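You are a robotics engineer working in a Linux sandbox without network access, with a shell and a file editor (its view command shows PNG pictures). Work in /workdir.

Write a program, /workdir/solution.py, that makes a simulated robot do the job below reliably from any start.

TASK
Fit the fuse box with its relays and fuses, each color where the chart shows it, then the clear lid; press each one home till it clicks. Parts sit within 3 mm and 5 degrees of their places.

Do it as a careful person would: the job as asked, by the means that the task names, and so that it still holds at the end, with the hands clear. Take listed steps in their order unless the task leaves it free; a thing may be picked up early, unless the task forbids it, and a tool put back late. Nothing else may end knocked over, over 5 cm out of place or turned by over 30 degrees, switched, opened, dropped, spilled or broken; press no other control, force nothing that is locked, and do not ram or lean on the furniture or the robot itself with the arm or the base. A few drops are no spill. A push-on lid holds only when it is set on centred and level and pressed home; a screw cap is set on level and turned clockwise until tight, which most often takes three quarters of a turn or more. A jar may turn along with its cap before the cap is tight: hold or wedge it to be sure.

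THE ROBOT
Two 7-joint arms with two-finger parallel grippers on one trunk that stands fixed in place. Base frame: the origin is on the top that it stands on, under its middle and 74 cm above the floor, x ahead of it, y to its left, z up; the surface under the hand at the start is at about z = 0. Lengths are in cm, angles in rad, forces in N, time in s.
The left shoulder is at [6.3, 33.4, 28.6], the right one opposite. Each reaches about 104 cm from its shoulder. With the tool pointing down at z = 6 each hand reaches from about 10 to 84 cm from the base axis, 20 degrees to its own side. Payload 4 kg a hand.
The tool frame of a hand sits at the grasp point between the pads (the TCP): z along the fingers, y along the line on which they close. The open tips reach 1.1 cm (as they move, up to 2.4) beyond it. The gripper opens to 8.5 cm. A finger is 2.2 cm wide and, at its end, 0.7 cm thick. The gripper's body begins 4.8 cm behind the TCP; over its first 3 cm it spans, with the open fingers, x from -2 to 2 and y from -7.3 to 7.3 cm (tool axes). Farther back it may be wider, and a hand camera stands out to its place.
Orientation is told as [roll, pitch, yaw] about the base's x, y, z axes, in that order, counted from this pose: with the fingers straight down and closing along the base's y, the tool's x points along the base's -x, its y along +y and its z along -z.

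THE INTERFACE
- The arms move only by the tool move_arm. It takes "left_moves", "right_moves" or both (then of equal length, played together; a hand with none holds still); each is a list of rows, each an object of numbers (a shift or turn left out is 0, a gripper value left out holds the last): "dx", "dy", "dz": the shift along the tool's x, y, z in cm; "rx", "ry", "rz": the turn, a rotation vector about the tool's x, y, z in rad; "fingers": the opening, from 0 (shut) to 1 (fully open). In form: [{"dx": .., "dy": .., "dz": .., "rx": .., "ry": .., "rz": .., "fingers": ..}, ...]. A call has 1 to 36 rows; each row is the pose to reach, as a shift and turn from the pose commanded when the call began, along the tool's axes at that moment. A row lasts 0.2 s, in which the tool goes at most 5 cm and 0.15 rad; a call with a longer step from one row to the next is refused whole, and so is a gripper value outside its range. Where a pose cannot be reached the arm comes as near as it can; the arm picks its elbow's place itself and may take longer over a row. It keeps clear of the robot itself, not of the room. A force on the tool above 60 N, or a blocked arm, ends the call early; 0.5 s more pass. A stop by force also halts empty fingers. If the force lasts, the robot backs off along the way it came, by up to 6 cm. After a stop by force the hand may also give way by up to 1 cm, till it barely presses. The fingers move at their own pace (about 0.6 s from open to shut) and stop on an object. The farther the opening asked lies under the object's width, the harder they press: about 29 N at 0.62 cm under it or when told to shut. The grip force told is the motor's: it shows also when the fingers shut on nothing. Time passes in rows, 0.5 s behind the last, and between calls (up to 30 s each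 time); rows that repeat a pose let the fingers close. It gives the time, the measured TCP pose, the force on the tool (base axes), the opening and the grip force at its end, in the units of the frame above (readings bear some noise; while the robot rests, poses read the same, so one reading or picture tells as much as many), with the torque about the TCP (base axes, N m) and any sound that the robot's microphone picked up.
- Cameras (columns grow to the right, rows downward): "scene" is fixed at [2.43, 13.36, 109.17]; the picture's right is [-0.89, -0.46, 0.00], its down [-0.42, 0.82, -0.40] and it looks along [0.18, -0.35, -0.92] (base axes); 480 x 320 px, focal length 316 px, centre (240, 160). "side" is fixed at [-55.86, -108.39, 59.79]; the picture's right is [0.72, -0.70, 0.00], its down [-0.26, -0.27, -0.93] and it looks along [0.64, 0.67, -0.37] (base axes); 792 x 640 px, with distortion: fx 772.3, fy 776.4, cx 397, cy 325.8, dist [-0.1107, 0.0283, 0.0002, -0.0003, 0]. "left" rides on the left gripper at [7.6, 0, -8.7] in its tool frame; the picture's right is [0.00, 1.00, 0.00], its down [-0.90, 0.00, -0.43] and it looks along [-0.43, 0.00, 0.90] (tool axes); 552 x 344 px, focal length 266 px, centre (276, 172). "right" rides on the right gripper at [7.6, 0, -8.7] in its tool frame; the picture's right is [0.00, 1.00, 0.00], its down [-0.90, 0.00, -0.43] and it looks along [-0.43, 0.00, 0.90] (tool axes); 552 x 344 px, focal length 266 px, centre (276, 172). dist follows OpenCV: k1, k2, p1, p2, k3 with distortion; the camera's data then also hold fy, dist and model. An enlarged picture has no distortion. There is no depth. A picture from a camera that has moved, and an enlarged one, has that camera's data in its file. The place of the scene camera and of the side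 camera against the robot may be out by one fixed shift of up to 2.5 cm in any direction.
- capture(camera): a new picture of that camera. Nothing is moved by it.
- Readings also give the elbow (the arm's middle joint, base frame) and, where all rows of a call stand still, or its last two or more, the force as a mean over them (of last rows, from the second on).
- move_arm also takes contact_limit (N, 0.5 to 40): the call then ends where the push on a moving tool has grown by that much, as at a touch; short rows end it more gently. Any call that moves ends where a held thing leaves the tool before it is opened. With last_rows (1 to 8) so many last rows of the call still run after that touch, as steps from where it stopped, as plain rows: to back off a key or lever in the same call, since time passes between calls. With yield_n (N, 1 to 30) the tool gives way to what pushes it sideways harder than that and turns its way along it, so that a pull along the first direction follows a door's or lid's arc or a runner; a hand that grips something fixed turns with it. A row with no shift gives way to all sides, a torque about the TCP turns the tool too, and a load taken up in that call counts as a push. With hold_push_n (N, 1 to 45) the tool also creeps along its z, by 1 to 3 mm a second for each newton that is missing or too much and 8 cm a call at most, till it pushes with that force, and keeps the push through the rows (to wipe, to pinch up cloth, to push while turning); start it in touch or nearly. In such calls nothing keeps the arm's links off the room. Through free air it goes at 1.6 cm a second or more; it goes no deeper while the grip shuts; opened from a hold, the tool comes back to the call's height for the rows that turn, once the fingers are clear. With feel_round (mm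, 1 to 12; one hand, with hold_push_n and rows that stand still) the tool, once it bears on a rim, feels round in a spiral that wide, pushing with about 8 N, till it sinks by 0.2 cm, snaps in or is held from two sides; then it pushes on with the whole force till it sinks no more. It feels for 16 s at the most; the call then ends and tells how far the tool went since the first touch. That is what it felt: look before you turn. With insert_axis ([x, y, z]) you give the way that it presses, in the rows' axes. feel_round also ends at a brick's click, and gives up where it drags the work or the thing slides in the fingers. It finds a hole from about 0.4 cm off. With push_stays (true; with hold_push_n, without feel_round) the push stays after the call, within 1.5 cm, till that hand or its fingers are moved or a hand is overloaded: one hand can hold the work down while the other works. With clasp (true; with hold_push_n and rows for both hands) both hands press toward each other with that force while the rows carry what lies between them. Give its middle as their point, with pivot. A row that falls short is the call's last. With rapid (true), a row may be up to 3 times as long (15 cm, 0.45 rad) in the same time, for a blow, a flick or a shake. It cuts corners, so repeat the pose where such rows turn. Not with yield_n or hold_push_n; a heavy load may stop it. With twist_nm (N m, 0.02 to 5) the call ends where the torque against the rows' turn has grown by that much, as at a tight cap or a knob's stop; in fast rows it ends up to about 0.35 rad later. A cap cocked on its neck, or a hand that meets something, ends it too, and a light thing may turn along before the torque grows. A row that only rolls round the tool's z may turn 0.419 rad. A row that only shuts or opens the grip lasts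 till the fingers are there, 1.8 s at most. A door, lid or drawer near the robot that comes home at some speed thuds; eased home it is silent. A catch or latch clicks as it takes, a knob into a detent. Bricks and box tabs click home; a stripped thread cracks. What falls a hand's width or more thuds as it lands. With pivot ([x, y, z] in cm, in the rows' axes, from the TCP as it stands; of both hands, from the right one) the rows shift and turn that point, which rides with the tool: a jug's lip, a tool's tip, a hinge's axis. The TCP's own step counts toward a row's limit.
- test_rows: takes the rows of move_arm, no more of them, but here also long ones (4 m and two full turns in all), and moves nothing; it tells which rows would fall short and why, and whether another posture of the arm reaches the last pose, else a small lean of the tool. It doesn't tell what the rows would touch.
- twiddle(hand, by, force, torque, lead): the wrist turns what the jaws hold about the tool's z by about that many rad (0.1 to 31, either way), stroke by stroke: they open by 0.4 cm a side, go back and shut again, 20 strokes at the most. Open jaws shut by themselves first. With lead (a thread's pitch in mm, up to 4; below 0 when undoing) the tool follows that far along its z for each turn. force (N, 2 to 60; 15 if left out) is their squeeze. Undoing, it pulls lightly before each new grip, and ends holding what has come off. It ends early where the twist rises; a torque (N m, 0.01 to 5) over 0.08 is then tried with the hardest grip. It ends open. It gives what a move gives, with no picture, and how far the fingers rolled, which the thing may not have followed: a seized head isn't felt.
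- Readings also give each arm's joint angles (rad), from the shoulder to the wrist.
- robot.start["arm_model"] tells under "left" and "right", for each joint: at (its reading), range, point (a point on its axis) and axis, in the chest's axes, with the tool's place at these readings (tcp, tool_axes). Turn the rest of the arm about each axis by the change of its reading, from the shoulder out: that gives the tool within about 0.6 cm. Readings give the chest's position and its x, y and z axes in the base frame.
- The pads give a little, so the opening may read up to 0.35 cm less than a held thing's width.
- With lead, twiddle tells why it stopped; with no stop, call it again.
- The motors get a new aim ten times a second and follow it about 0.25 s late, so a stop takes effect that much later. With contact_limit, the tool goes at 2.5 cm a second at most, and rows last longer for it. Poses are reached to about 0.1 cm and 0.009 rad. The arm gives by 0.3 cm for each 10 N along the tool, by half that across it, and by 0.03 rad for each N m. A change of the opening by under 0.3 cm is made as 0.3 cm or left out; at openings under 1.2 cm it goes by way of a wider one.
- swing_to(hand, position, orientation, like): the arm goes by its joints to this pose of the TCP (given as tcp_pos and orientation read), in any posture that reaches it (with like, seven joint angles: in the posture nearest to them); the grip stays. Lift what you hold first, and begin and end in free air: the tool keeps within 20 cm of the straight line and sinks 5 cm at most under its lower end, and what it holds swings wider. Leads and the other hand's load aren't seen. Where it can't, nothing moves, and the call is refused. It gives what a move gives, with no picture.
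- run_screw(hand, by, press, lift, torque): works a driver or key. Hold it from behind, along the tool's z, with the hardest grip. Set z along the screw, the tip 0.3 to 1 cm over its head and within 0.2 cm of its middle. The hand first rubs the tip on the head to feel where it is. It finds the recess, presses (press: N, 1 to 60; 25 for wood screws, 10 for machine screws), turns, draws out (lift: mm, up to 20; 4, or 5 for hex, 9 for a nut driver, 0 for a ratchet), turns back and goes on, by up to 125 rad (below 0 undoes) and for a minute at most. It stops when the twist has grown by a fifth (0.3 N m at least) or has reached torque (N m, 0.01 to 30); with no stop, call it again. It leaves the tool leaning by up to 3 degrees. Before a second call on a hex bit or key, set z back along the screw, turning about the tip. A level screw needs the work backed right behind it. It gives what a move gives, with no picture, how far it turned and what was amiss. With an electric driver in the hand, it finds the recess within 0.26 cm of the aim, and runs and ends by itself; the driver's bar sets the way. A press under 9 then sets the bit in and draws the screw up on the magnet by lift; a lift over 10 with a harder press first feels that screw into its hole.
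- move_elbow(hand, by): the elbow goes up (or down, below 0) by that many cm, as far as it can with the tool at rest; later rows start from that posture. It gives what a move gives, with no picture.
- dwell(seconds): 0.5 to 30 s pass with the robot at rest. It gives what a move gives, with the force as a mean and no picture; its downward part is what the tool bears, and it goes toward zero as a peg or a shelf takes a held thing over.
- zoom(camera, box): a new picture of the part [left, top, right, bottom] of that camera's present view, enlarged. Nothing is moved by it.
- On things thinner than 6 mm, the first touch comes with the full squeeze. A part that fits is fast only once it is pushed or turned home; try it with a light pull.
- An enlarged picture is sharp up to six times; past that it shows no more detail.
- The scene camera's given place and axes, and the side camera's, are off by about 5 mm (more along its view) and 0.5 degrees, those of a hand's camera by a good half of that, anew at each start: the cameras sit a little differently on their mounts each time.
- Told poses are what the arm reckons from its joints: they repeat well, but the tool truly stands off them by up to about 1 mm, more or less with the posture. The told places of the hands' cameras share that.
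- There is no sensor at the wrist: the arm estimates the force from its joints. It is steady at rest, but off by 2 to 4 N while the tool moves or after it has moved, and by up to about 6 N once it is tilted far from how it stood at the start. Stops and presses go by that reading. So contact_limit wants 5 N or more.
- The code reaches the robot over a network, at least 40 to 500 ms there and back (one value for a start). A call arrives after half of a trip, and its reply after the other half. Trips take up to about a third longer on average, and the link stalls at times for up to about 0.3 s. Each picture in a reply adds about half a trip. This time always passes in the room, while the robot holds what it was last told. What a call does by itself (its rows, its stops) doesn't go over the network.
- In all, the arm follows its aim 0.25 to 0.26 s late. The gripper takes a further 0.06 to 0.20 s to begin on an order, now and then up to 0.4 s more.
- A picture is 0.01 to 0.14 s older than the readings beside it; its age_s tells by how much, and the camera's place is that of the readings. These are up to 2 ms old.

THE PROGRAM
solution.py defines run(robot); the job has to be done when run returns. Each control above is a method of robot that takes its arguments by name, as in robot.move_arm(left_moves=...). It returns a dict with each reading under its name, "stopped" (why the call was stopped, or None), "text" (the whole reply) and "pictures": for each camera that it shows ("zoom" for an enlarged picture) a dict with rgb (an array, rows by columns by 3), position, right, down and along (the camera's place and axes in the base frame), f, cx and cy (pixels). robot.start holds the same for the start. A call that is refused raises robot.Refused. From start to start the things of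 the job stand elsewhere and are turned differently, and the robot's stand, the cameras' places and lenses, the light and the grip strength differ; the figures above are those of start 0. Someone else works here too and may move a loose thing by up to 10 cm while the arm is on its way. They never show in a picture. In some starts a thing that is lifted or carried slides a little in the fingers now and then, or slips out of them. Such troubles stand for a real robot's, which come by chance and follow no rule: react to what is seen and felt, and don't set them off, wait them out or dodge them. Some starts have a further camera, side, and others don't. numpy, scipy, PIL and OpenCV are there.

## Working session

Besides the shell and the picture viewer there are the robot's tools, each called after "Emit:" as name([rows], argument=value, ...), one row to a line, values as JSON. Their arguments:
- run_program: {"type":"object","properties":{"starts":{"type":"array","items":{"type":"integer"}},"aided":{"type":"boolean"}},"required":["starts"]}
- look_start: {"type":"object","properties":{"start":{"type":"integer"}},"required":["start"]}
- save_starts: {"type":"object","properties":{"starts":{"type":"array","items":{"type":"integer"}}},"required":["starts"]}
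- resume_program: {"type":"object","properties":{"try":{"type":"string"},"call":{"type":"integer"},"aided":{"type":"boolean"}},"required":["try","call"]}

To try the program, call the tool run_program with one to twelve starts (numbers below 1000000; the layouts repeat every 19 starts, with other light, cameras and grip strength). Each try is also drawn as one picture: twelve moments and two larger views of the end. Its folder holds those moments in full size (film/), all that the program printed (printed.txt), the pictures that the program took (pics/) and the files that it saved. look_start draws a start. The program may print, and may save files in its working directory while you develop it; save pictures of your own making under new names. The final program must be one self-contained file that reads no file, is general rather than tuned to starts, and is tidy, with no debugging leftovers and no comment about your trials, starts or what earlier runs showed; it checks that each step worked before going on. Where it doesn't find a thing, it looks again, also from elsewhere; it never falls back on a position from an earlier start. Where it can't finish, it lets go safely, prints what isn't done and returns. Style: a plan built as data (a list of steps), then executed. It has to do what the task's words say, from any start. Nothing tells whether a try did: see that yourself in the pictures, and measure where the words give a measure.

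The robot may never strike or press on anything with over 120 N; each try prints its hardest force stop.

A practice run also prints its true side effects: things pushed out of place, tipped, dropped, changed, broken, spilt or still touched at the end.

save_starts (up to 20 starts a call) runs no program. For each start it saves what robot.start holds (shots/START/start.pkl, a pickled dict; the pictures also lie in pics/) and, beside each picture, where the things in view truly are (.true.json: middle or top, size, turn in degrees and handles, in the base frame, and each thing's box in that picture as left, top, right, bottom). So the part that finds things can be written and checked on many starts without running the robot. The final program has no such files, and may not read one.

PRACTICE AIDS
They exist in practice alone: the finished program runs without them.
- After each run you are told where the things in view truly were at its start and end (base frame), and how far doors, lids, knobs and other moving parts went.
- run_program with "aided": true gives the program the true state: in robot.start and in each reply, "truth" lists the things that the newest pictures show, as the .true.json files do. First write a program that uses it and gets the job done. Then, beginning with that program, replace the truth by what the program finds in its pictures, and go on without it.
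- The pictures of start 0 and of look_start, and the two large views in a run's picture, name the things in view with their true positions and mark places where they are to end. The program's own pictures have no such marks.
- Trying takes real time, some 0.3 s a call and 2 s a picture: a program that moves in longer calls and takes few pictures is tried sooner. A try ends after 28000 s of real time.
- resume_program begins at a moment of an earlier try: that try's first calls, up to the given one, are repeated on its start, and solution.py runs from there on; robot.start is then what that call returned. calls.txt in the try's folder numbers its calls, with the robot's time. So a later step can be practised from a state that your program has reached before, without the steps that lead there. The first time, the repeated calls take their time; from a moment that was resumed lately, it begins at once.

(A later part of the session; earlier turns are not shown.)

```bash
cd /workdir && cat src/a_head.py src/d_rig.py src/e_place.py
```

```text
"""Fit a fuse box with its relays and fuses as its chart shows, then close it with its lid.

The parts lie on their sides.  Each is taken with a slanted hand, stood upright on the
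bench, taken again from above, set into its socket and pressed home.  Lengths are in cm,
angles in rad, forces in N; a pose is a 4 x 4 matrix in the base frame.
"""
import heapq
import itertools
from collections import Counter, namedtuple
from contextlib import suppress
from dataclasses import dataclass, field

import cv2
import numpy as np
from scipy.optimize import least_squares
from scipy.spatial.transform import Rotation

HANDS = ("left", "right")
UP = np.array([0.0, 0.0, 1.0])

# A part's frame lies in the middle of its body, x along its wide side, z toward its printed top.
# half: half sizes of the body; pins: their length below it; seat: height of the middle when home;
# grip: how far below its top the finger tips go.  The lid's body is its handle, with the tray as pins.
Kind = namedtuple("Kind", "name half pins seat grip")
DECK = 4.0
FUSE = Kind("fuse", (0.85, 0.7, 1.45), 0.0, DECK + 0.25, 1.25)
RELAY = Kind("relay", (1.5, 1.2, 1.275), 1.05, DECK + 1.275, 1.8)
LID = Kind("lid", (3.2, 0.6, 0.85), 4.1, 8.0, 1.35)
LID_HALF = (10.8, 7.8)
KIND_OF = {"red": FUSE, "pink": FUSE, "yellow": FUSE, "green": FUSE, "blue": FUSE,
           "orange": RELAY, "gray": RELAY, "white": RELAY, "black": LID}

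# The box's frame lies on the bench under its middle, x along the rows, y toward the relays.
Socket = namedtuple("Socket", "kind x y")
SOCKETS = ([Socket(RELAY, 4.8 * i - 7.2, 4.7) for i in range(4)]
           + [Socket(FUSE, 3.6 * i - 7.2, y) for y in (0.0, -4.4) for i in range(5)])
BOX_HALF = (10.6, 7.6)
OUTLINE = (3.24, 2.68)
LABEL_DROP = {RELAY: 2.0, FUSE: 1.45}
LABEL_HEIGHT = 0.63

# The chart's face, and the drawing of the box on it.
CHART_HALF = (21.0, 15.0)
CHART_ROWS = {4.7: 7.95, 0.0: 0.7, -4.4: -6.3}
CHART_SCALE = 1.8


class Trouble(Exception):
    """A step did not go as meant; the job looks again and goes on from what it then sees."""


# ---------------------------------------------------------------------------- poses

def pose(rotation=np.eye(3), position=(0.0, 0.0, 0.0)):
    result = np.eye(4)
    result[:3, :3], result[:3, 3] = rotation, position
    return result


def shift(x=0.0, y=0.0, z=0.0):
    return pose(position=(x, y, z))


def turn(axis, angle):
    i, j = {"x": (1, 2), "y": (2, 0), "z": (0, 1)}[axis]
    result = np.eye(4)
    result[i, i] = result[j, j] = np.cos(angle)
    result[j, i], result[i, j] = np.sin(angle), -np.sin(angle)
    return result


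def planar(x, y, yaw, z=0.0):
    return shift(x, y, z) @ turn("z", yaw)


def nudge(six):
    """The pose of a shift and a rotation vector."""
    return pose(Rotation.from_rotvec(six[3:]).as_matrix(), six[:3])


def difference(start, end):
    """The shift and rotation vector that lead from one pose to another, in the first one's axes."""
    step = np.linalg.inv(start) @ end
    return np.concatenate([step[:3, 3], Rotation.from_matrix(step[:3, :3]).as_rotvec()])


def carry(frame, points):
    return np.asarray(points, float) @ frame[:3, :3].T + frame[:3, 3]


def corners(half):
    return np.array(list(itertools.product((-1, 1), repeat=3))) * half


def heading(frame):
    return np.arctan2(frame[1, 0], frame[0, 0])


def apart(first, second):
    """The distance over the bench between two poses."""
    return np.linalg.norm(first[:2, 3] - second[:2, 3])


def wrap(angle):
    return (angle + np.pi) % (2 * np.pi) - np.pi


def unit(vectors):
    return vectors / np.linalg.norm(vectors, axis=-1, keepdims=True)


DOWN = turn("y", np.pi)
CHART_FACE = shift(0, -9.75, 0.6) @ turn("x", np.pi / 3) @ shift(y=CHART_HALF[1])
# ---------------------------------------------------------------------------- the robot's controls

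FULL_OPENING = 8.5


class Rig:
    """The robot's controls in terms of poses, with its last readings and its cameras' fixes."""

    def __init__(self, robot):
        self.robot, self.readings = robot, robot.start
        chest = pose(np.array(robot.start["chest axes"]).T, robot.start["chest position"])
        self.arms = {hand: Arm(robot.start["arm_model"][hand], chest) for hand in HANDS}
        self.aim = {hand: self.tool(hand) for hand in HANDS}
        self.fix = {camera: np.eye(4) for camera in (*HANDS, "scene")}
        self.bench = {}
        self.clicked = False

    def tool(self, hand):
        rotation = Rotation.from_euler("xyz", self.readings[hand + "_orientation"]).as_matrix()
        return pose(rotation, self.readings[hand + "_tcp_pos"]) @ DOWN

    def joints(self, hand):
        return np.array(self.readings[hand + "_joint angles"])

    def opening(self, hand):
        return self.readings[hand + "_width"]

    def call(self, control, **arguments):
        try:
            reply = getattr(self.robot, control)(**arguments)
        except self.robot.Refused as refusal:
            raise Trouble(f"{control} was refused: {refusal}") from None
        if "left_tcp_pos" in reply:
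            self.readings = reply
        self.clicked |= "click" in reply["text"].lower()
        return reply

    def shoot(self, camera, point=None, radius=None, wide=None):
        """A picture: the whole view, or enlarged to a radius round a point of the wide picture."""
        if point is None:
            shot = self.call("capture", camera=camera)["pictures"][camera]
        else:
            size = np.array(wide.shape[::-1], float)
            half = size / 2 * np.clip(2 * radius * wide.scale(point) / size[1], 1 / 6, 1)
            middle = np.clip(wide.project(point), half, size - half)
            box = [float(v) for v in np.append(middle - half, middle + half)]
            shot = self.call("zoom", camera=camera, box=box)["pictures"]["zoom"]
        picture = Picture(shot, self.fix[camera], self.bench.get(camera))
        self.bench[camera] = picture.bench
        return picture

    def swing(self, hand, joints):
        """Go straight by the joints, in pieces that keep the tool near a straight line."""
        line = np.linspace(self.joints(hand), joints, 13)
        tools = self.arms[hand].forward(line)[0]
        path = tools[:, :3, 3]
        stray = np.linalg.norm(path - np.linspace(path[0], path[-1], len(path)), axis=1).max()
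        if stray > 12 or path[:, 2].min() < min(path[0, 2], path[-1, 2]) - 3:
            self.swing(hand, line[6])
            self.swing(hand, joints)
            return
        orientation = Rotation.from_matrix((tools[-1] @ DOWN)[:3, :3]).as_euler("xyz")
        reply = self.call("swing_to", hand=hand, position=path[-1].tolist(),
                          orientation=orientation.tolist(), like=line[-1].tolist())
        self.aim[hand] = tools[-1]
        self.check(hand, reply)

    def glide(self, hand, path, step=2.0, opening=None, **feel):
        """Go along straight lines through the poses of path; tells whether a touch ended it."""
        rows, start, last = [], self.aim[hand], np.zeros(6)
        for target in path:
            move = difference(start, target)
            count = max(np.linalg.norm(move[:3] - last[:3]) / step, np.linalg.norm(move[3:] - last[3:]) / 0.1)
            rows += list(np.linspace(last, move, int(count) + 2)[1:])
            last = move
        if len(rows) > 36:
            return self.glide(hand, path, step * 1.2, opening, **feel)
        rows = [dict(zip(("dx", "dy", "dz", "rx", "ry", "rz"), map(float, row))) for row in rows]
        if opening is not None:
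            rows = [dict(row, fingers=float(np.clip(opening / FULL_OPENING, 0, 1))) for row in rows]
        reply = self.call("move_arm", **{hand + "_moves": rows}, **feel)
        self.aim[hand] = path[-1]
        if feel and "force on the tool changed" in (reply["stopped"] or ""):
            self.aim[hand] = self.tool(hand)
            return True
        self.check(hand, reply)
        return False

    def check(self, hand, reply):
        miss = difference(self.aim[hand], self.tool(hand))
        if reply["stopped"] or np.linalg.norm(miss[:3]) > 0.5 or np.linalg.norm(miss[3:]) > 0.03:
            self.aim[hand] = self.tool(hand)
            raise Trouble(f"the {hand} hand did not get there: {reply['stopped'] or 'it fell short'}")

    def grip(self, hand, opening):
        """Move the fingers alone; gives the opening at which they stand."""
        self.call("move_arm", **{hand + "_moves": [{"fingers": float(np.clip(opening / FULL_OPENING, 0, 1))}] * 2})
        return self.opening(hand)
# ---------------------------------------------------------------------------- the workplace

@dataclass(eq=False)
class Thing:
    """A loose part or the lid.  Until it is measured, only its rough place is known."""

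    colour: str
    frame: np.ndarray
    measured: bool = False
    looks: list = field(default_factory=list)
    mishaps: int = 0

    def __str__(self):
        return "lid" if self.kind is LID else f"{self.colour} {self.kind.name}"

    @property
    def kind(self):
        return KIND_OF[self.colour]

    @property
    def position(self):
        return self.frame[:3, 3]

    @property
    def upright(self):
        return self.measured and self.frame[2, 2] > 0.9

    def blocks(self):
        half, pins = self.kind.half, self.kind.pins
        if self.kind is LID:
            return [(self.frame, half), (self.frame @ shift(z=-half[2] - pins / 2), (*LID_HALF, pins / 2))]
        if self.measured:
            return [(self.frame @ shift(z=-pins / 2), (half[0], half[1], half[2] + pins / 2))]
        width = half[2] + pins / 2 + 0.3
        return [(shift(*self.frame[:3, 3]), (width, width, half[1] + 0.2))]


def load_balls(kind, held):
    """Balls that cover a thing held at a pose in the tool frame."""
    half, bottom = np.array(kind.half) - 0.4, 0.4 - kind.half[2] - kind.pins
    if kind is LID:
        points = np.vstack([rim(*LID_HALF, 2.5, z) for z in (bottom, -1.3)] + [spread(7, 4, 3.5, -1.3)])
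    else:
        points = np.vstack([corners(half), corners(half)[::2] * (1, 1, 0) + (0, 0, bottom)])
    return np.column_stack([carry(held, points), np.full(len(points), 0.5)])


class Workplace:
    """What is known to stand where, and the moves through free air between it."""

    def __init__(self, rig):
        self.rig, self.rng = rig, np.random.default_rng(0)
        self.box = self.chart = None
        self.doubt = 3.5
        self.loose, self.fitted = [], {}
        self.rest = {hand: self.rest_posture(hand) for hand in HANDS}
        self.trail = {hand: [] for hand in HANDS}

    def rest_posture(self, hand):
        """Folded up over its own socket and turned outward."""
        arm = self.rig.arms[hand]
        outward = np.sign(arm.shoulder[1])
        return np.array([0.9 * outward, -0.25, 0, 1.85, 0, np.pi - 1.6, -1.5 * outward]) * arm.signs

    def box_blocks(self):
        if self.box is None:
            return []
        blocks = [(self.box @ shift(z=DECK / 2), np.array([BOX_HALF[0] + 0.15, BOX_HALF[1] + 0.15, DECK / 2])),
                  (self.box @ shift(z=0.6), np.array([13.2, 1.8, 0.65]))]
        return [(frame, half + self.doubt) for frame, half in blocks]

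    def chart_blocks(self):
        if self.chart is None:
            return []
        return [(self.chart @ CHART_FACE @ shift(y=-1, z=-7), np.array([21.3, 16.3, 7.3]) + self.doubt)]

    def blocks(self, without=None):
        """All that stands on the bench, as (pose, half sizes)."""
        things = [thing for thing in self.loose + list(self.fitted.values()) if thing is not without]
        return (MAST_BLOCKS + self.box_blocks() + self.chart_blocks()
                + [block for thing in things for block in thing.blocks()])

    def on_box(self, point, margin=0.0):
        return (np.abs(carry(np.linalg.inv(self.box), point)[:2]) < np.add(BOX_HALF, margin)).all()

    def in_work_area(self, point):
        """Whether a point lies between the robot's footing and the chart's back."""
        return point[0] > -13 and carry(np.linalg.inv(self.chart), point)[1] < 12

    def free_spots(self, room, without):
        """Spots on the bench between robot, box and chart with so much room, and the room each has."""
        anchors = np.vstack([[arm.shoulder for arm in self.rig.arms.values()], np.zeros(3),
                             carry(self.box, corners((22, 14, 0))), carry(self.chart, corners((21, 9, 0)))])
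        hull = cv2.convexHull(np.float32(anchors[:, :2]))
        spots = spread(51, 60, 3) + (51, 0, 0)
        spots = spots[[cv2.pointPolygonTest(hull, (x, y), True) > 1 for x, y, _ in spots]]
        rods = MAST_RODS + [arm.rods(self.rest[hand])[0] for hand, arm in self.rig.arms.items()]
        gaps = np.min([block_distance(spots + UP, block) for block in self.blocks(without) + self.unseen_blocks()]
                      + [rod_distance(spots + UP, *rod) - 7 for rod in rods], 0)
        return spots[gaps > room], gaps[gaps > room]

    def unseen_blocks(self):
        """Where the hands keep high because what stands there is not known."""
        if self.chart is None:
            return [(shift(), (200, 200, 27.5))]
        line = max([0] + [carry(np.linalg.inv(self.chart), t.frame[:3, 3])[1] for t in self.loose])
        return [(self.chart @ shift(y=line + 64), (150, 50, 12)), (self.chart @ shift(y=line + 74), (150, 50, 32))]

    def other_rods(self, hand, resting=True):
        other = HANDS[1 - HANDS.index(hand)]
        return MAST_RODS + self.rig.arms[other].rods(self.rest[other] if resting else self.rig.joints(other))

    def space(self, hand, opening=None, load=None, without=None, resting=True):
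        balls = hand_balls(self.rig.opening(hand) if opening is None else opening)
        if load is not None:
            balls = np.vstack([balls, load_balls(*load)])
        return Space(self.rig.arms[hand], self.other_rods(hand, resting), self.blocks(without),
                     self.unseen_blocks(), balls)

    def travel(self, hand, joints, load=None, without=None):
        """Take an arm to a posture, the other arm resting; tells whether a way was found."""
        self.park(HANDS[1 - HANDS.index(hand)])
        return self.follow_route(hand, joints, self.space(hand, load=load, without=without))

    def route(self, hand, start, goal, space):
        return space.route(start, goal, np.array(self.trail[hand][-10:] + [self.rest[hand]]), self.rng)

    def follow_route(self, hand, joints, space):
        route = self.route(hand, self.rig.joints(hand), joints, space)
        for posture in [] if route is None else route:
            if np.abs(posture - self.rig.joints(hand)).max() > 0.004:
                self.trail[hand].append(self.rig.joints(hand))
                self.rig.swing(hand, posture)
        return route is not None

    def park(self, hand):
        arm, joints = self.rig.arms[hand], self.rig.joints(hand)
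        if np.abs(arm.forward(joints)[1] - arm.forward(self.rest[hand])[1]).max() > 3:
            if not self.follow_route(hand, self.rest[hand], self.space(hand, resting=False)):
                raise Trouble(f"the {hand} arm finds no way to its rest")

    def effort(self, hand, joints):
        """A measure of the way from the present posture, counting a change of arms."""
        other = HANDS[1 - HANDS.index(hand)]
        way = np.abs(joints - self.rig.joints(hand)) * (1, 1, 0.7, 1, 0.7, 0.7, 0.5)
        return 0.5 * way.max(1) + 0.5 * np.abs(self.rest[other] - self.rig.joints(other))[:4].max()

    def reach(self, targets, costs, hands=HANDS):
        """Take the hand that does it most easily to one of some poses; gives that hand."""
        choices = []
        for hand in hands:
            index, joints, strain = self.rig.arms[hand].postures(targets, (0.0, -0.6, 0.6))
            total = costs[index] + strain + self.effort(hand, joints)
            order = np.argsort(total)[:400]
            if len(order):
                order = order[self.space(hand).clearance(joints[order]) > 1.5]
            choices += [(total[i], hand, joints[i]) for i in order[:6]]
        for _, hand, joints in sorted(choices, key=lambda choice: choice[0]):
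            if self.travel(hand, joints):
                return hand
        raise Trouble("no hand gets to where it should look from")

    def view(self, point, distance, cost, size=0.0, hands=HANDS, without=None):
        """Aim a hand camera at a point; cost rates the unit vectors from the point to the camera."""
        sights = [turn("z", azimuth) @ turn("y", tilt) for tilt in np.arange(0.05, 1.2, 0.2)
                  for azimuth in np.arange(0, 2 * np.pi, np.pi / (8 if tilt > 0.1 else 1))]
        outward = np.array([sight[:3, 2] for sight in sights])
        starts = point + rim(size, size, size or 1)
        eyes = point + distance * outward
        lines = starts[:, None, None] + np.linspace(0.04, 0.8, 30)[:, None] * (eyes[:, None] - starts[:, None, None])
        gaps = [block_distance(lines, block) for block in self.blocks(without)]
        gaps += [rod_distance(lines, *rod) for rod in MAST_RODS + [self.rig.arms[h].rods(self.rest[h])[0] for h in HANDS]]
        costs = cost(outward) + 8 * (np.min(gaps, 0).min(2) < 0).mean(0)
        best = np.argsort(costs)[:45]
        rolls = np.arange(0, 2 * np.pi, np.pi / 6)
        mounts = np.array([shift(z=distance) @ DOWN @ turn("z", roll) @ turn("x", -0.12) @ np.linalg.inv(CAMERA)
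                           for roll in rolls])
        targets = np.concatenate([shift(*point) @ sights[i] @ mounts for i in best])
        return self.reach(targets, np.repeat(costs[best], len(rolls)), hands)

    def photo(self, camera, point=None, radius=None, wide=None):
        """A picture in which the pixels that the robot itself covers are marked hidden."""
        picture = self.rig.shoot(camera, point, radius, wide)
        rods = list(MAST_RODS)
        for hand, arm in self.rig.arms.items():
            rods += arm.rods(self.rig.joints(hand))[:3 if hand == camera else 5]
        picture.hidden = picture.cover_rods(rods) | picture.cover_blocks(MAST_BLOCKS)
        if camera in HANDS:
            for points in finger_hulls(self.rig.opening(camera)):
                picture.hidden |= picture.cover(carry(self.rig.tool(camera), points))
        return picture
```

```bash
cd /workdir && cat src/g_plan.py src/h_work.py
```

```text
# ---------------------------------------------------------------------------- planning a move

# A way to hold a thing: the tool's pose, the thing's pose in the tool, its width, the opening before.
Grasp = namedtuple("Grasp", "tool held width opening cost")
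# Take a thing with a grasp, coming from one posture; set it at a goal, coming from another.
Move = namedtuple("Move", "cost hand grasp take goal put")
STAND_OFF = 7.5
RELEASE_GAP = 0.7
ON_ANY_SIDE = [ON_WIDE_SIDE @ turn("z", quarter * np.pi / 2) for quarter in range(4)]


def grasps(thing, axes, slants, skews=(0.0,), offsets=((0.0, 0.0),), gap=1.2):
    """Grasps that close along the level ones of a thing's axes; axes and slants map to their costs.

    A slant above zero has the camera on the upper side; a skew turns the thing as the fingers
    shut; an offset moves the pads along the thing and up.
    """
    kind, frame = thing.kind, thing.frame
    up = int(np.abs(frame[2, :3]).argmax())
    top, bottom = frame[2, 3] + kind.half[up], frame[2, 3] - kind.half[up]
    found = []
    for axis, sign, slant, (along, higher) in itertools.product(set(axes) - {up}, (1, -1), slants, offsets):
        across, pins = sign * frame[:3, axis], kind.pins * (axis == 2)
        width, length = 2 * kind.half[axis] + pins, 2 * kind.half[3 - up - axis]
        ahead = 0.45 * abs(np.sin(slant))
        if abs(slant) > 0.6:
            ahead = min(ahead, max(length / 2, 0.7) - 0.25 - PAD_HALF * np.cos(slant))
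        height = max(top - kind.grip, bottom + 0.2 + PAD_HALF * abs(np.sin(slant)))
        level = pose(np.column_stack([np.cross(UP, across), across, -UP]),
                     (*carry(frame, (0, 0, -pins / 2))[:2], height + higher * kind.half[up]))
        tool = shift(ahead * np.sign(slant) + along) @ turn("y", slant) @ shift(z=-finger_reach(width))
        held = np.linalg.inv(level @ tool) @ frame
        for skew in skews:
            opening = round(width * np.cos(skew) + min(length, 3.4) * abs(np.sin(skew)) + gap, 1)
            cost = axes[axis] + slants[slant] + 3 * abs(skew) + abs(along) + 2 * higher
            found.append(Grasp(level @ turn("z", skew) @ tool, held, width, min(opening, FULL_OPENING), cost))
    return found


def top_grasps(thing):
    return grasps(thing, {1: 0} if thing.kind is LID else {0: 0, 1: 0.2}, {0.0: 0})


def slanted_grasps(thing):
    """Grasps from the side of a lying part's top end, which allow a quarter turn to upright."""
    found = grasps(thing, {0: 0, 1: 0}, {0.87: 0, 0.97: 0.4, 0.78: 0.4, -0.72: 1.5})
    return [grasp for grasp in found if grasp.held[2, 2] < 0]


def any_grasps(thing, cramped):
    """Grasps good enough to carry a thing elsewhere; with many more where it lies cramped."""
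    axes = {0: 2, 1: 0} if thing.kind is LID else {0: 0, 1: 0, 2: 0.7}
    slants = np.arange(-0.8, 1.15, 0.1) if cramped else (0, 0.25, 0.5, 0.75, 0.9, -0.25, -0.5, -0.75)
    slants = {slant: 1.5 * abs(slant) + (slant < -0.01) for slant in slants}
    if not cramped:
        return grasps(thing, axes, slants)
    offsets = list(itertools.product((0.0, 0.6, -0.6), (0.0, 0.35)))
    return grasps(thing, axes, slants, (0.0, 0.2, -0.2, 0.4, -0.4, 0.6, -0.6), offsets, 0.7)


def approach(tools, kind):
    """The poses by which the hand comes to each of some poses: along its fingers, then straight down."""
    raised = shift(z=1.5 + kind.pins) @ tools
    return np.stack([raised @ shift(z=-STAND_OFF), raised @ shift(z=-STAND_OFF / 2), raised, tools], -3)


class Planner:
    """Finds moves that bring a thing nearer to being fitted."""

    def __init__(self, place):
        self.place, self.rig = place, place.rig

    def entries(self, hand, tools, costs, kind, space, way):
        """Cheapest first: (cost, index, posture) from which a hand gets to one of some poses."""
        roomy = np.flatnonzero(space.room_for_hand(tools) > 0.1)
        paths = approach(tools[roomy], kind)
        index, joints, strain = self.rig.arms[hand].postures(paths[:, 0])
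        totals = costs[roomy][index] + strain + way(joints)
        order = np.argsort(totals)
        for start in range(0, len(order), 100):
            some = order[start:start + 100]
            clear = space.stroke(joints[some], paths[index[some], 1:])[1]
            totals[some] += 0.6 * np.maximum(0, 3.5 - space.clearance(joints[some]))
            for i in sorted(some[clear > 0.1], key=totals.item):
                yield totals[i], roomy[index[i]], joints[i]

    def takes(self, thing, options, without, hands):
        """The best few (cost, hand, grasp, posture) for taking a thing."""
        found = []
        for hand, opening in itertools.product(hands, {grasp.opening for grasp in options}):
            some = [grasp for grasp in options if grasp.opening == opening]
            tools, costs = np.array([grasp.tool for grasp in some]), np.array([grasp.cost for grasp in some])
            space, best = self.place.space(hand, opening, without=without), {}
            for cost, i, joints in self.entries(hand, tools, costs, thing.kind, space,
                                                lambda joints: self.place.effort(hand, joints) * (thing is without)):
                best.setdefault(i, (cost, hand, some[i], joints))
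                if len(best) > 5:
                    break
            found += best.values()
        return sorted(found, key=lambda take: take[0])[:24]

    def puts(self, hand, grasp, start, thing, goals, costs, without):
        """Cheapest first: (cost, goal, posture) for setting a held thing at one of some goals."""
        tools = goals @ np.linalg.inv(grasp.held)
        load = None if self.place.on_box(goals[0, :3, 3]) else (thing.kind, grasp.held)
        space = self.place.space(hand, grasp.width + RELEASE_GAP, load, without)
        for cost, i, joints in self.entries(hand, tools, costs, thing.kind, space,
                                            lambda joints: 0.4 * np.abs(joints - start).max(1)):
            yield cost, goals[i], joints

    def passable(self, thing, move):
        """Whether the arm finds its way to the thing, and with it to the goal."""
        place, hand = self.place, move.hand
        empty = place.space(hand, move.grasp.opening)
        laden = place.space(hand, move.grasp.width, (thing.kind, move.grasp.held), thing)
        return (place.route(hand, self.rig.joints(hand), move.take, empty) is not None
                and place.route(hand, move.take, move.put, laden) is not None)

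    def move(self, thing, options, goals, costs, sequel=None):
        """The cheapest move of a thing to one of some goals, or None.

        sequel(thing there, hand) tells what the move after it would cost that hand.
        """
        best, sequels = None, {}
        for cost, hand, grasp, take in self.takes(thing, options, thing, HANDS):
            if best and cost + costs.min() > best.cost - 0.4:
                break
            found, allowed = best, len(sequels) + 24
            for more, goal, put in self.puts(hand, grasp, take, thing, goals, costs, thing):
                if (found and cost + more > found.cost - 0.3) or len(sequels) > allowed:
                    break
                key = goal.tobytes()
                if key not in sequels:
                    sequels[key] = {h: sequel(Thing(thing.colour, goal, True), h) if sequel else 0 for h in HANDS}
                after = min(max(0, later - 0.8) + 0.8 * (h != hand) for h, later in sequels[key].items())
                if cost + more + after < (found.cost if found else np.inf):
                    found = Move(cost + more + after, hand, grasp, take, goal, put)
            if found is not best and self.passable(thing, found):
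                best = found
        return best

    def bench_goals(self, thing, attitudes, avoid=None):
        """Poses at free spots, near the box and handy for the arms, with their costs."""
        room = 14.0 if thing.kind is LID else 3.5
        spots, gaps = self.place.free_spots(room, thing)
        spans = np.array([np.linalg.norm(spots[:, :2] - arm.shoulder[:2], axis=1) for arm in self.rig.arms.values()])
        costs = (np.linalg.norm(spots - self.place.box[:3, 3], axis=1) / 40
                 + np.linalg.norm(spots - thing.position, axis=1) / 80
                 + np.maximum(0, room + 5 - gaps) / 4 + np.maximum(0, np.abs(spans - 48).min(0) - 8) / 5)
        if avoid is not None:
            costs += np.maximum(0, room + 18 - np.linalg.norm(spots - avoid, axis=1))
        chosen = []
        for i in np.argsort(costs):
            if len(chosen) < 16 and all(np.linalg.norm(spots[i] - spots[j]) > 5 for j in chosen):
                chosen.append(i)
        if not chosen:
            raise Trouble("the bench has no free spot")
        turns = [turn("z", yaw) @ resting(thing.kind, attitude)
                 for attitude in attitudes for yaw in np.arange(0, 6.2, np.pi / 6)]
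        return np.array([shift(*spots[i]) @ t for i in chosen for t in turns]), np.repeat(costs[chosen], len(turns))

    def relocate(self, thing, sequel=None, avoid=None):
        """A move to a free spot on the bench."""
        goals = self.bench_goals(thing, [np.eye(4)] if thing.upright else ON_ANY_SIDE, avoid)
        return (self.move(thing, any_grasps(thing, False), *goals, sequel)
                or self.move(thing, any_grasps(thing, True), *goals, sequel))

    def next_move(self, thing, socket):
        """The next move of a thing on its way to its socket, or None."""
        home = self.place.box @ shift(socket.x, socket.y, socket.kind.seat)
        homes, flips = np.array([home, home @ turn("z", np.pi)]), np.array([0, 0 if thing.kind is LID else 6.0])

        def seating(there, hand):
            return min((cost + next(self.puts(hand, grasp, take, there, homes, flips, thing), [np.inf])[0] - 0.4
                        for cost, _, grasp, take in self.takes(there, top_grasps(there), thing, [hand])), default=np.inf)

        def standing(there, hand):
            return min((take[0] for take in self.takes(there, slanted_grasps(there), thing, [hand])), default=np.inf)

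        move = None
        if thing.upright:
            move = self.move(thing, top_grasps(thing), homes, flips)
        elif abs(thing.frame[2, 2]) < 0.5:
            move = self.move(thing, slanted_grasps(thing), *self.bench_goals(thing, [np.eye(4)]), seating)
        return move or self.relocate(thing, seating if thing.upright else standing)
# ---------------------------------------------------------------------------- handling

Load = namedtuple("Load", "hand thing grasp opening")


class Worker:
    """Carries out moves: takes a thing, and sets it down or presses it home."""

    def __init__(self, survey):
        self.survey, self.place, self.rig = survey, survey.place, survey.rig
        self.load = None
        self.way_out = None

    def back_out(self):
        """Leave the bench or the box by the way that the hand came."""
        if self.way_out:
            hand, path = self.way_out
            self.way_out = None
            self.rig.glide(hand, path)

    def take(self, thing, move):
        """Go to a thing, look once more, grip it and lift it."""
        rig, hand, grasp, planned = self.rig, move.hand, move.grasp, thing.frame
        rig.grip(hand, grasp.opening)
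        if not self.place.travel(hand, move.take):
            raise Trouble(f"the {hand} arm finds no way to the {thing}")
        if self.survey.measure(hand, thing) is None:
            raise Trouble(f"the {thing} is not to be made out")
        change = difference(planned, thing.frame)
        if np.linalg.norm(change[:3]) > 0.8 or np.linalg.norm(change[3:]) > 0.12:
            raise Trouble(f"the {thing} is not as it was")
        tool = thing.frame @ np.linalg.inv(planned) @ grasp.tool
        high, _, raised, _ = approach(tool, thing.kind)
        self.way_out = hand, [raised, high]
        rig.glide(hand, [raised])
        if rig.glide(hand, [tool], 0.4, contact_limit=8) and rig.tool(hand)[2, 3] > tool[2, 3] + 0.3:
            raise Trouble(f"the fingers met something above the {thing}")
        miss = difference(rig.tool(hand), tool)
        opening = rig.grip(hand, 0)
        if not -0.45 < opening - grasp.width < 0.25:
            rig.grip(hand, grasp.opening)
            raise Trouble(f"the fingers did not close on the {thing}")
        self.load = Load(hand, thing, grasp._replace(held=shift(miss[0], 0, miss[2]) @ grasp.held), opening)
        self.place.loose.remove(thing)
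        self.back_out()

    def check_load(self):
        if self.rig.opening(self.load.hand) < self.load.opening - 0.4:
            raise Trouble(f"the {self.load.thing} slipped out of the fingers")

    def carry_to(self, posture):
        hand, thing, grasp, _ = self.load
        self.check_load()
        if not self.place.travel(hand, posture, (thing.kind, grasp.held)):
            raise Trouble(f"the {hand} arm finds no way with the {thing}")
        self.check_load()

    def let_go(self, frame):
        """Open the fingers and record the thing as resting at a pose."""
        hand, thing, grasp, _ = self.load
        self.rig.grip(hand, grasp.width + RELEASE_GAP)
        self.load, thing.frame = None, frame
        self.place.loose.append(thing)

    def set_down(self, goal, posture):
        """Carry the held thing to a spot on the bench and lower it till it touches."""
        hand, thing, grasp, _ = self.load
        self.carry_to(posture)
        tool = goal @ np.linalg.inv(grasp.held)
        high, _, raised, _ = approach(tool, thing.kind)
        self.way_out = hand, [raised, high]
        self.rig.glide(hand, [raised, shift(z=1.0) @ tool])
        self.rig.glide(hand, [shift(z=-0.3) @ tool], 0.1, contact_limit=5)
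        self.check_load()
        self.let_go(goal)
        self.back_out()
```

```bash
cd /workdir && cat src/f_survey.py dev/base.py dev/exp1.py
```

```text
# ---------------------------------------------------------------------------- finding things

def from_above(outward):
    return 4 * (1 - outward[:, 2])


class Survey:
    """Finds the box, the chart and the loose things, and keeps the workplace's record of them."""

    def __init__(self, place):
        self.place, self.rig = place, place.rig
        self.widths = {hand: {} for hand in HANDS}
        self.boxes = {}

    def first_views(self):
        """Pictures that need no knowledge of the bench: the scene, then the hands from high up."""
        yield self.place.photo("scene")
        for x, y in itertools.product((30, 55), (0, 25, -25)):
            try:
                yield self.place.photo(self.place.view(np.array([x, y, 0.0]), 52, from_above))
            except Trouble:
                continue

    def find_box_and_chart(self):
        pictures, box, chart = [], (None, 0.0), (None, 0.0)
        for picture in self.first_views():
            pictures.append(picture)
            box = max(box, find_box(picture, shift(45, 0), 45), key=lambda found: found[1])
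            if box[1] > 0.6:
                chart = max((find_chart(p, box[0], 48, np.pi) for p in pictures), key=lambda found: found[1])
                if chart[1] > 0.4:
                    self.place.box, self.place.chart = box[0], chart[0]
                    return
        raise Trouble("the box or the chart is not to be seen")

    def marks(self, hand, picture, box, slack):
        """The marks that a picture shows whole."""
        marks = find_marks(picture, box, slack)
        return {i: mark for i, mark in marks.items() if abs(mark[1] - self.widths[hand].get(i, mark[1])) < 0.1}

    def calibrate(self, hand):
        """Learn where an arm reckons the box and how its camera sits, by turning the camera over the deck."""
        place, rig = self.place, self.rig
        leans = [(azimuth, tilt) for tilt in np.arange(0, 0.9, 0.1) for azimuth in np.arange(0, 6.2, np.pi / 6)]
        targets = [place.box @ shift(z=DECK) @ turn("z", azimuth) @ turn("y", tilt) @ shift(z=17) @ DOWN
                   @ turn("z", roll) for azimuth, tilt in leans for roll in (0, 1.5, 3)]
        place.reach(np.array(targets), np.repeat([8 * tilt for _, tilt in leans], 3), [hand])
        posture, pictures, box = rig.joints(hand), [], place.box
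        for roll in np.array([2.2, 0, -2.2]) * (np.sign(posture[6]) or 1):
            posture[6] = roll
            if place.space(hand).clearance(posture)[0] > 0 and place.travel(hand, posture):
                wide = place.photo(hand)
                if not self.boxes and not pictures:
                    rough = find_box(wide, box, 6)[0]
                    box = max(rough, rough @ turn("z", np.pi), key=lambda box: len(find_marks(wide, box, 1.0)))
                pictures.append(place.photo(hand, carry(box, (0, 0, DECK)), 11, wide))
        tool = rig.arms[hand].forward(posture)[0][0]
        for aside in (-5, 5):
            nearer, reached = rig.arms[hand].follow(tool @ shift(-2, aside, 8), posture)
            if reached[0] and place.space(hand).clearance(nearer)[0] > 0 and place.travel(hand, nearer[0]):
                pictures.append(place.photo(hand))
        for slack in (1.2, 0.4, 0.15):
            views = [(picture, find_marks(picture, box, slack)) for picture in pictures]
            if sum(len(marks) >= 6 for _, marks in views) < 2:
                raise Trouble("the print on the box is not to be made out")
            box, fix, misses = fit_box(views, box, np.eye(4), 1.0, 0.25)
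            for picture in pictures:
                picture.frame = picture.told @ fix
        if np.median(misses) > 0.06:
            raise Trouble("the views of the box disagree")
        self.widths[hand] = {i: np.median([marks[i][1] for _, marks in views if i in marks])
                             for i in {i for _, marks in views for i in marks}}
        place.box, self.boxes[hand], rig.fix[hand] = box, box, fix

    def locate_box(self, hand, picture):
        """The box as an arm reckons it in its present posture."""
        box = self.boxes.get(hand, self.place.box)
        picture.hidden |= picture.cover_blocks([b for t in self.place.fitted.values() for b in t.blocks()], 0.15)
        marks = self.marks(hand, picture, box, 0.35)
        if len(marks) < 3:
            return box
        fitted, _, misses = fit_box([(picture, marks)], box, self.rig.fix[hand], 0.1, 1e-4)
        return fitted if np.median(misses) < 0.06 else box

    def align_scene(self):
        """Shift the scene camera so that it shows the box where the hands found it."""
        place, rig = self.place, self.rig
        wide = place.photo("scene")
        picture = place.photo("scene", carry(place.box, (0, 0, DECK)), 16, wide)
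        seen, score = find_box(picture, place.box, 5)
        if score > 0.5:
            picture.frame = shift(*(place.box - seen)[:3, 3]) @ picture.frame
            rig.fix["scene"] = np.linalg.inv(picture.told) @ picture.frame
            marks = find_marks(picture, place.box, 0.8)
            if len(marks) >= 8:
                rig.fix["scene"] = fit_box([(picture, marks)], place.box, rig.fix["scene"], 1e-3, 1.5)[1]

    def read_chart(self):
        """The colour for each socket, looking from several sides until all are read."""
        place, colours = self.place, [None] * len(SOCKETS)
        for side in (0, -0.5, 0.5, 0):
            face = place.chart @ CHART_FACE
            best = unit(face[:3, :3] @ (side, 0.5, 1))
            hand = place.view(carry(face, (0, -2, 4)), 38, lambda outward: 6 * (1 - outward @ best))
            picture = place.photo(hand)
            chart, score = find_chart(picture, place.chart, 12, 0.3)
            if score > 0.45:
                place.chart = chart
                colours = [old or new for old, new in zip(colours, read_chart(picture, chart))]
            if all(colours):
                return colours
        raise Trouble("the chart is not to be read")

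    def note(self, picture):
        """Bring the record of the loose things up to date with a picture."""
        place = self.place
        fitted = [block for thing in place.fitted.values() for block in thing.blocks()]
        covered = picture.cover_blocks(place.chart_blocks() + fitted, 0.6)
        deck = picture.cover(carry(place.box, corners((*BOX_HALF, 0)) + (0, 0, DECK + 0.7)))
        seen = [Thing(colour, planar(*point[:2], yaw, LID.pins + LID.half[2] if colour == "black" else point[2]))
                for colour, point, yaw in sightings(picture, covered, deck) if place.in_work_area(point)]
        bare = picture.wood & ~picture.hidden
        for thing in list(place.loose):
            again = [other for other in seen if family(other.colour) == family(thing.colour)
                     and apart(other.frame, thing.frame) < 1.8 + thing.kind.pins]
            nearest = min(again, key=lambda other: apart(other.frame, thing.frame), default=None)
            if nearest:
                seen.remove(nearest)
                if not thing.measured or apart(nearest.frame, thing.frame) > 1.6:
                    thing.frame, thing.measured = nearest.frame, False
            elif picture.sample(bare, thing.position + spread(0.8, 0.8, 0.8)).all():
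                place.loose.remove(thing)
        place.loose += seen
        lids = [block for thing in place.loose if thing.kind is LID for block in thing.blocks()]
        place.loose = [thing for thing in place.loose if thing.measured or family(thing.colour) != "gray"
                       or all(block_distance(thing.position, block) > 1 for block in lids)]

    def search(self, done, near):
        """Look over the bench, beginning near a point, until done() holds; tells whether it does."""
        place = self.place
        spots = spread(37.5, 50, 25) + (42.5, 0, 0)
        spots = [near * (1, 1, 0)] + sorted(filter(place.in_work_area, spots), key=lambda s: np.linalg.norm(s - near))
        for hand in HANDS:
            place.park(hand)
        wide = place.photo("scene")
        for spot in spots:
            if wide.sample(np.ones(wide.shape), spot + rim(8, 8, 16)).any():
                self.note(place.photo("scene", spot, 19, wide))
        for distance, spot in itertools.product((42, 30), spots):
            if done():
                return True
            with suppress(Trouble):
                self.note(place.photo(place.view(spot, distance, from_above)))
        return done()

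    def measure(self, hand, thing):
        """Measure a thing from where a hand is; tells whether its top end is certain, None if it is not seen."""
        place = self.place
        wide = place.photo(hand)
        before, known = thing.frame, thing.measured
        self.note(wide)
        if thing not in place.loose:
            raise Trouble(f"the {thing} is not where it was")
        picture = place.photo(hand, thing.position, 2.2 + max(thing.kind.half), wide)
        frame, fit, certain = measure(picture, thing.colour, thing.position, DECK * place.on_box(thing.position))
        colour = face_colour(picture, thing.colour, frame) if fit > 0.3 else None
        if colour is None:
            return None
        if known and apart(frame, before) < 1.5:
            twins = [np.eye(4), turn("z", np.pi)] + [turn("x", np.pi), turn("y", np.pi)] * (not certain)
            frame = max((frame @ twin for twin in twins), key=lambda twin: (twin * before)[:3, :3].sum())
        thing.looks.append(colour)
        thing.frame, thing.measured, thing.colour = frame, True, max(thing.looks[::-1], key=thing.looks.count)
        return certain

    def inspect(self, thing):
        """Look closely at a thing, from several sides if need be, until its pose is known."""
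        place, tried = self.place, []
        for _ in range(4):
            axis = thing.frame[:3, 2 if thing.measured else 0]

            def cost(outward):
                again = sum(4 * (outward @ other > 0.97) for other in tried)
                if thing.kind is FUSE:
                    return from_above(outward) + 12 * np.maximum(0, 0.55 - np.abs(outward @ axis)) + again
                return from_above(outward) + again

            hand = place.view(thing.position, 30 if thing.kind is LID else 23, cost, 1.2, without=thing)
            tried.append(unit(carry(self.rig.tool(hand), CAMERA[:3, 3]) - thing.position))
            certain = self.measure(hand, thing)
            if certain:
                return
            if certain is None and len(tried) > 1:
                break
        if certain is None:
            place.loose.remove(thing)
        raise Trouble(f"the {thing} is not to be made out")
import pickle, time
LOG=open('log.txt','w')
def log(*a): print(*a,file=LOG,flush=True)
np.set_printoptions(precision=3,suppress=True,linewidth=200)
def dump(name,p,rig,cam,**kw):
    d=dict(shot=dict(rgb=p.rgb,right=p.told[:3,0],down=p.told[:3,1],along=p.told[:3,2],position=p.told[:3,3],f=p.focal,cx=p.centre[0]+.5,cy=p.centre[1]+.5),fix=np.linalg.inv(p.told)@p.frame,hidden=np.packbits(p.hidden),cam=cam,bench=p.bench,**kw)
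    if cam in HANDS: d.update(tool=rig.tool(cam),opening=rig.opening(cam))
    pickle.dump(d,open(name+'.pkl','wb'))
def true_frame(t):
    k=KIND_OF['black' if 'lid' in t['name'] else t['name'].split()[0]]
    if k is LID: return planar(*t['centre'][:2],np.radians(t['yaw']),t['centre'][2]+2.05)
    return shift(*t['centre'])@turn('z',np.radians(t['yaw']))@turn('x',np.radians(t['tilt']))@shift(z=k.pins/2)
def setup(robot):
    rig=Rig(robot); place=Workplace(rig); sv=Survey(place)
    for h in HANDS:
        T=rig.tool(h); rig.glide(h,[shift(z=max(0.1,33-T[2,3]))@T],opening=3)
    for h in HANDS: place.park(h)
    sv.find_box_and_chart()
    for h in HANDS:
        sv.calibrate(h); log(h,place.box[:2,3],heading(place.box),difference(np.eye(4),rig.fix[h]),rig.readings['time_s'])
    colours=sv.read_chart(); log(colours,place.chart[:2,3],np.degrees(heading(place.chart)))
    place.doubt=0
    for h in HANDS: place.park(h)
    sv.align_scene(); log('scene',difference(np.eye(4),rig.fix['scene']))
    return rig,place,sv

_note=Survey.note
NOTES=[0]
def note(self,p):
    before=set(self.place.loose); _note(self,p); NOTES[0]+=1
    new=[t for t in self.place.loose if t not in before]; gone=[t for t in before if t not in self.place.loose]
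    tr=getattr(self.rig,'truth',None)
    bad=[t for t in new if tr is not None and not any((t.colour in u['name'] or t.kind is LID and 'lid' in u['name']) and np.linalg.norm(u['centre'][:2]-t.position[:2])<2.5 for u in tr)]
    if new or gone: log('  note',NOTES[0],'new',[(t.colour,*t.position.round(1).tolist()) for t in new],'gone',[(t.colour,*t.position.round(1).tolist()) for t in gone],'BAD' if bad else '',[str(t) for t in bad])
    if bad or gone: dump(f'note{NOTES[0]:03d}',p,self.rig,'any',box=self.place.box,chart=self.place.chart,truth=tr)
Survey.note=note
_call=Rig.call
def call(self,control,**a):
    r=_call(self,control,**a)
    if 'truth' in r: self.truth=r['truth']
    if control in('move_arm','swing_to'): self.last=r
    return r
Rig.call=call
_check=Rig.check
def check(self,hand,reply):
    m=difference(self.aim[hand],self.tool(hand)); R=self.aim[hand][:3,:3]
    log('   err',hand[0],R@m[:3],R@m[3:],reply[hand+'_contact_force'],reply['time_s'],reply['stopped'] or '')
    _check(self,hand,reply)
Rig.check=check
def terr(rig,thing):
    c=[t for t in rig.truth if thing.colour in t['name'] or (thing.kind is LID and 'lid' in t['name'])]
    if not c: return None
    t=min(c,key=lambda t:np.linalg.norm(np.array(t['centre'])-thing.position))
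    return (thing.frame-true_frame(t))[:3,3],np.degrees(difference(true_frame(t),thing.frame)[3:]).round(1),t['tilt']
def run(robot):
    t0=time.time()
    rig,place,sv=setup(robot)
    colours=['gray', 'orange', 'white', 'gray', 'green', 'pink', 'red', 'blue', 'yellow', 'blue', 'pink', 'yellow', 'red', 'green']
    need=Counter(colours+['black'])
    log(sv.search(lambda: not need-Counter(t.colour for t in place.loose),place.box[:3,3]),[(t.colour,t.position.round(1)) for t in place.loose])
    pl=Planner(place); w=Worker(sv); n=0
    for k in (0,4):
        so=SOCKETS[k]; thing=min((t for t in place.loose if t.colour==colours[k]),key=lambda t:apart(t.frame,place.box))
        for _ in range(4):
            sv.inspect(thing); log('inspected',thing,terr(rig,thing))
            m=pl.next_move(thing,so); log('move',m.hand,m.goal[:3,3],m.grasp.held[:3,2],m.cost)
            w.take(thing,m); log('taken',w.load.opening,rig.last['text'])
            hand=m.hand; held=w.load.grasp.held
            def inhand(tag):
                wide=place.photo(hand); fr=rig.tool(hand)@held
                dump(f'ih{k}_{tag}',place.photo(hand,fr[:3,3],3.2,wide),rig,hand,colour=thing.colour,frame=fr,truth=rig.truth)
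                dump(f'iw{k}_{tag}',wide,rig,hand,colour=thing.colour,frame=fr,truth=rig.truth)
                log('inhand',terr(rig,Thing(thing.colour,fr))); return wide
            n+=1; inhand(f'{n}a')
            if place.on_box(m.goal[:3,3]): break
            w.set_down(m.goal,m.put); log('set',rig.last['text'][:200])
        w.carry_to(m.put); wide=inhand('hover')
        pic=place.photo(hand,carry(place.box,(so.x*.6,so.y*.6,DECK)),8,wide); dump(f'hv{k}',pic,rig,hand,box=sv.boxes[hand])
        box=sv.locate_box(hand,pic); log('box',xyz(box),xyz(sv.boxes[hand]),len(sv.marks(hand,pic,box,.3)))
        goal=box@np.linalg.inv(place.box)@m.goal; tool=goal@np.linalg.inv(held)
        entry=DECK+so.kind.half[2]+so.kind.pins-so.kind.seat
        rig.glide(hand,[shift(z=entry+.5)@tool]); inhand('low')
        t=rig.glide(hand,[shift(z=-.6)@tool],.1,contact_limit=6)
        def depth(): return DECK-(carry(rig.tool(hand)@held,(0,0,-so.kind.half[2]-so.kind.pins))[2])
        log('touch',t,depth(),rig.last['text'])
        for i in range(30):
            r=rig.call('move_arm',**{hand+'_moves':[{'dz':.1}]*3}); log(i,round(depth(),2),r[hand+'_contact_force'],r[hand+'_width'],r['text'][-120:] if rig.clicked else ''); rig.clicked=False
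            if r[hand+'_contact_force'][2]>42: break
        log(r['text']); rig.aim[hand]=rig.tool(hand)
        rig.call('move_arm',**{hand+'_moves':[{'dz':-1.2}]*2}); rig.aim[hand]=rig.tool(hand)
        w.let_go(goal); rig.glide(hand,[shift(z=9)@tool]); place.photo(hand); log('end',[t for t in rig.truth if thing.colour in t['name']],box[:3,3],goal[:3,3])
        place.loose.remove(thing); place.fitted[so]=thing
    log('done',rig.readings['time_s'],time.time()-t0)
def xyz(T): return np.array([*T[:2,3],np.degrees(heading(T))]).round(2)
```

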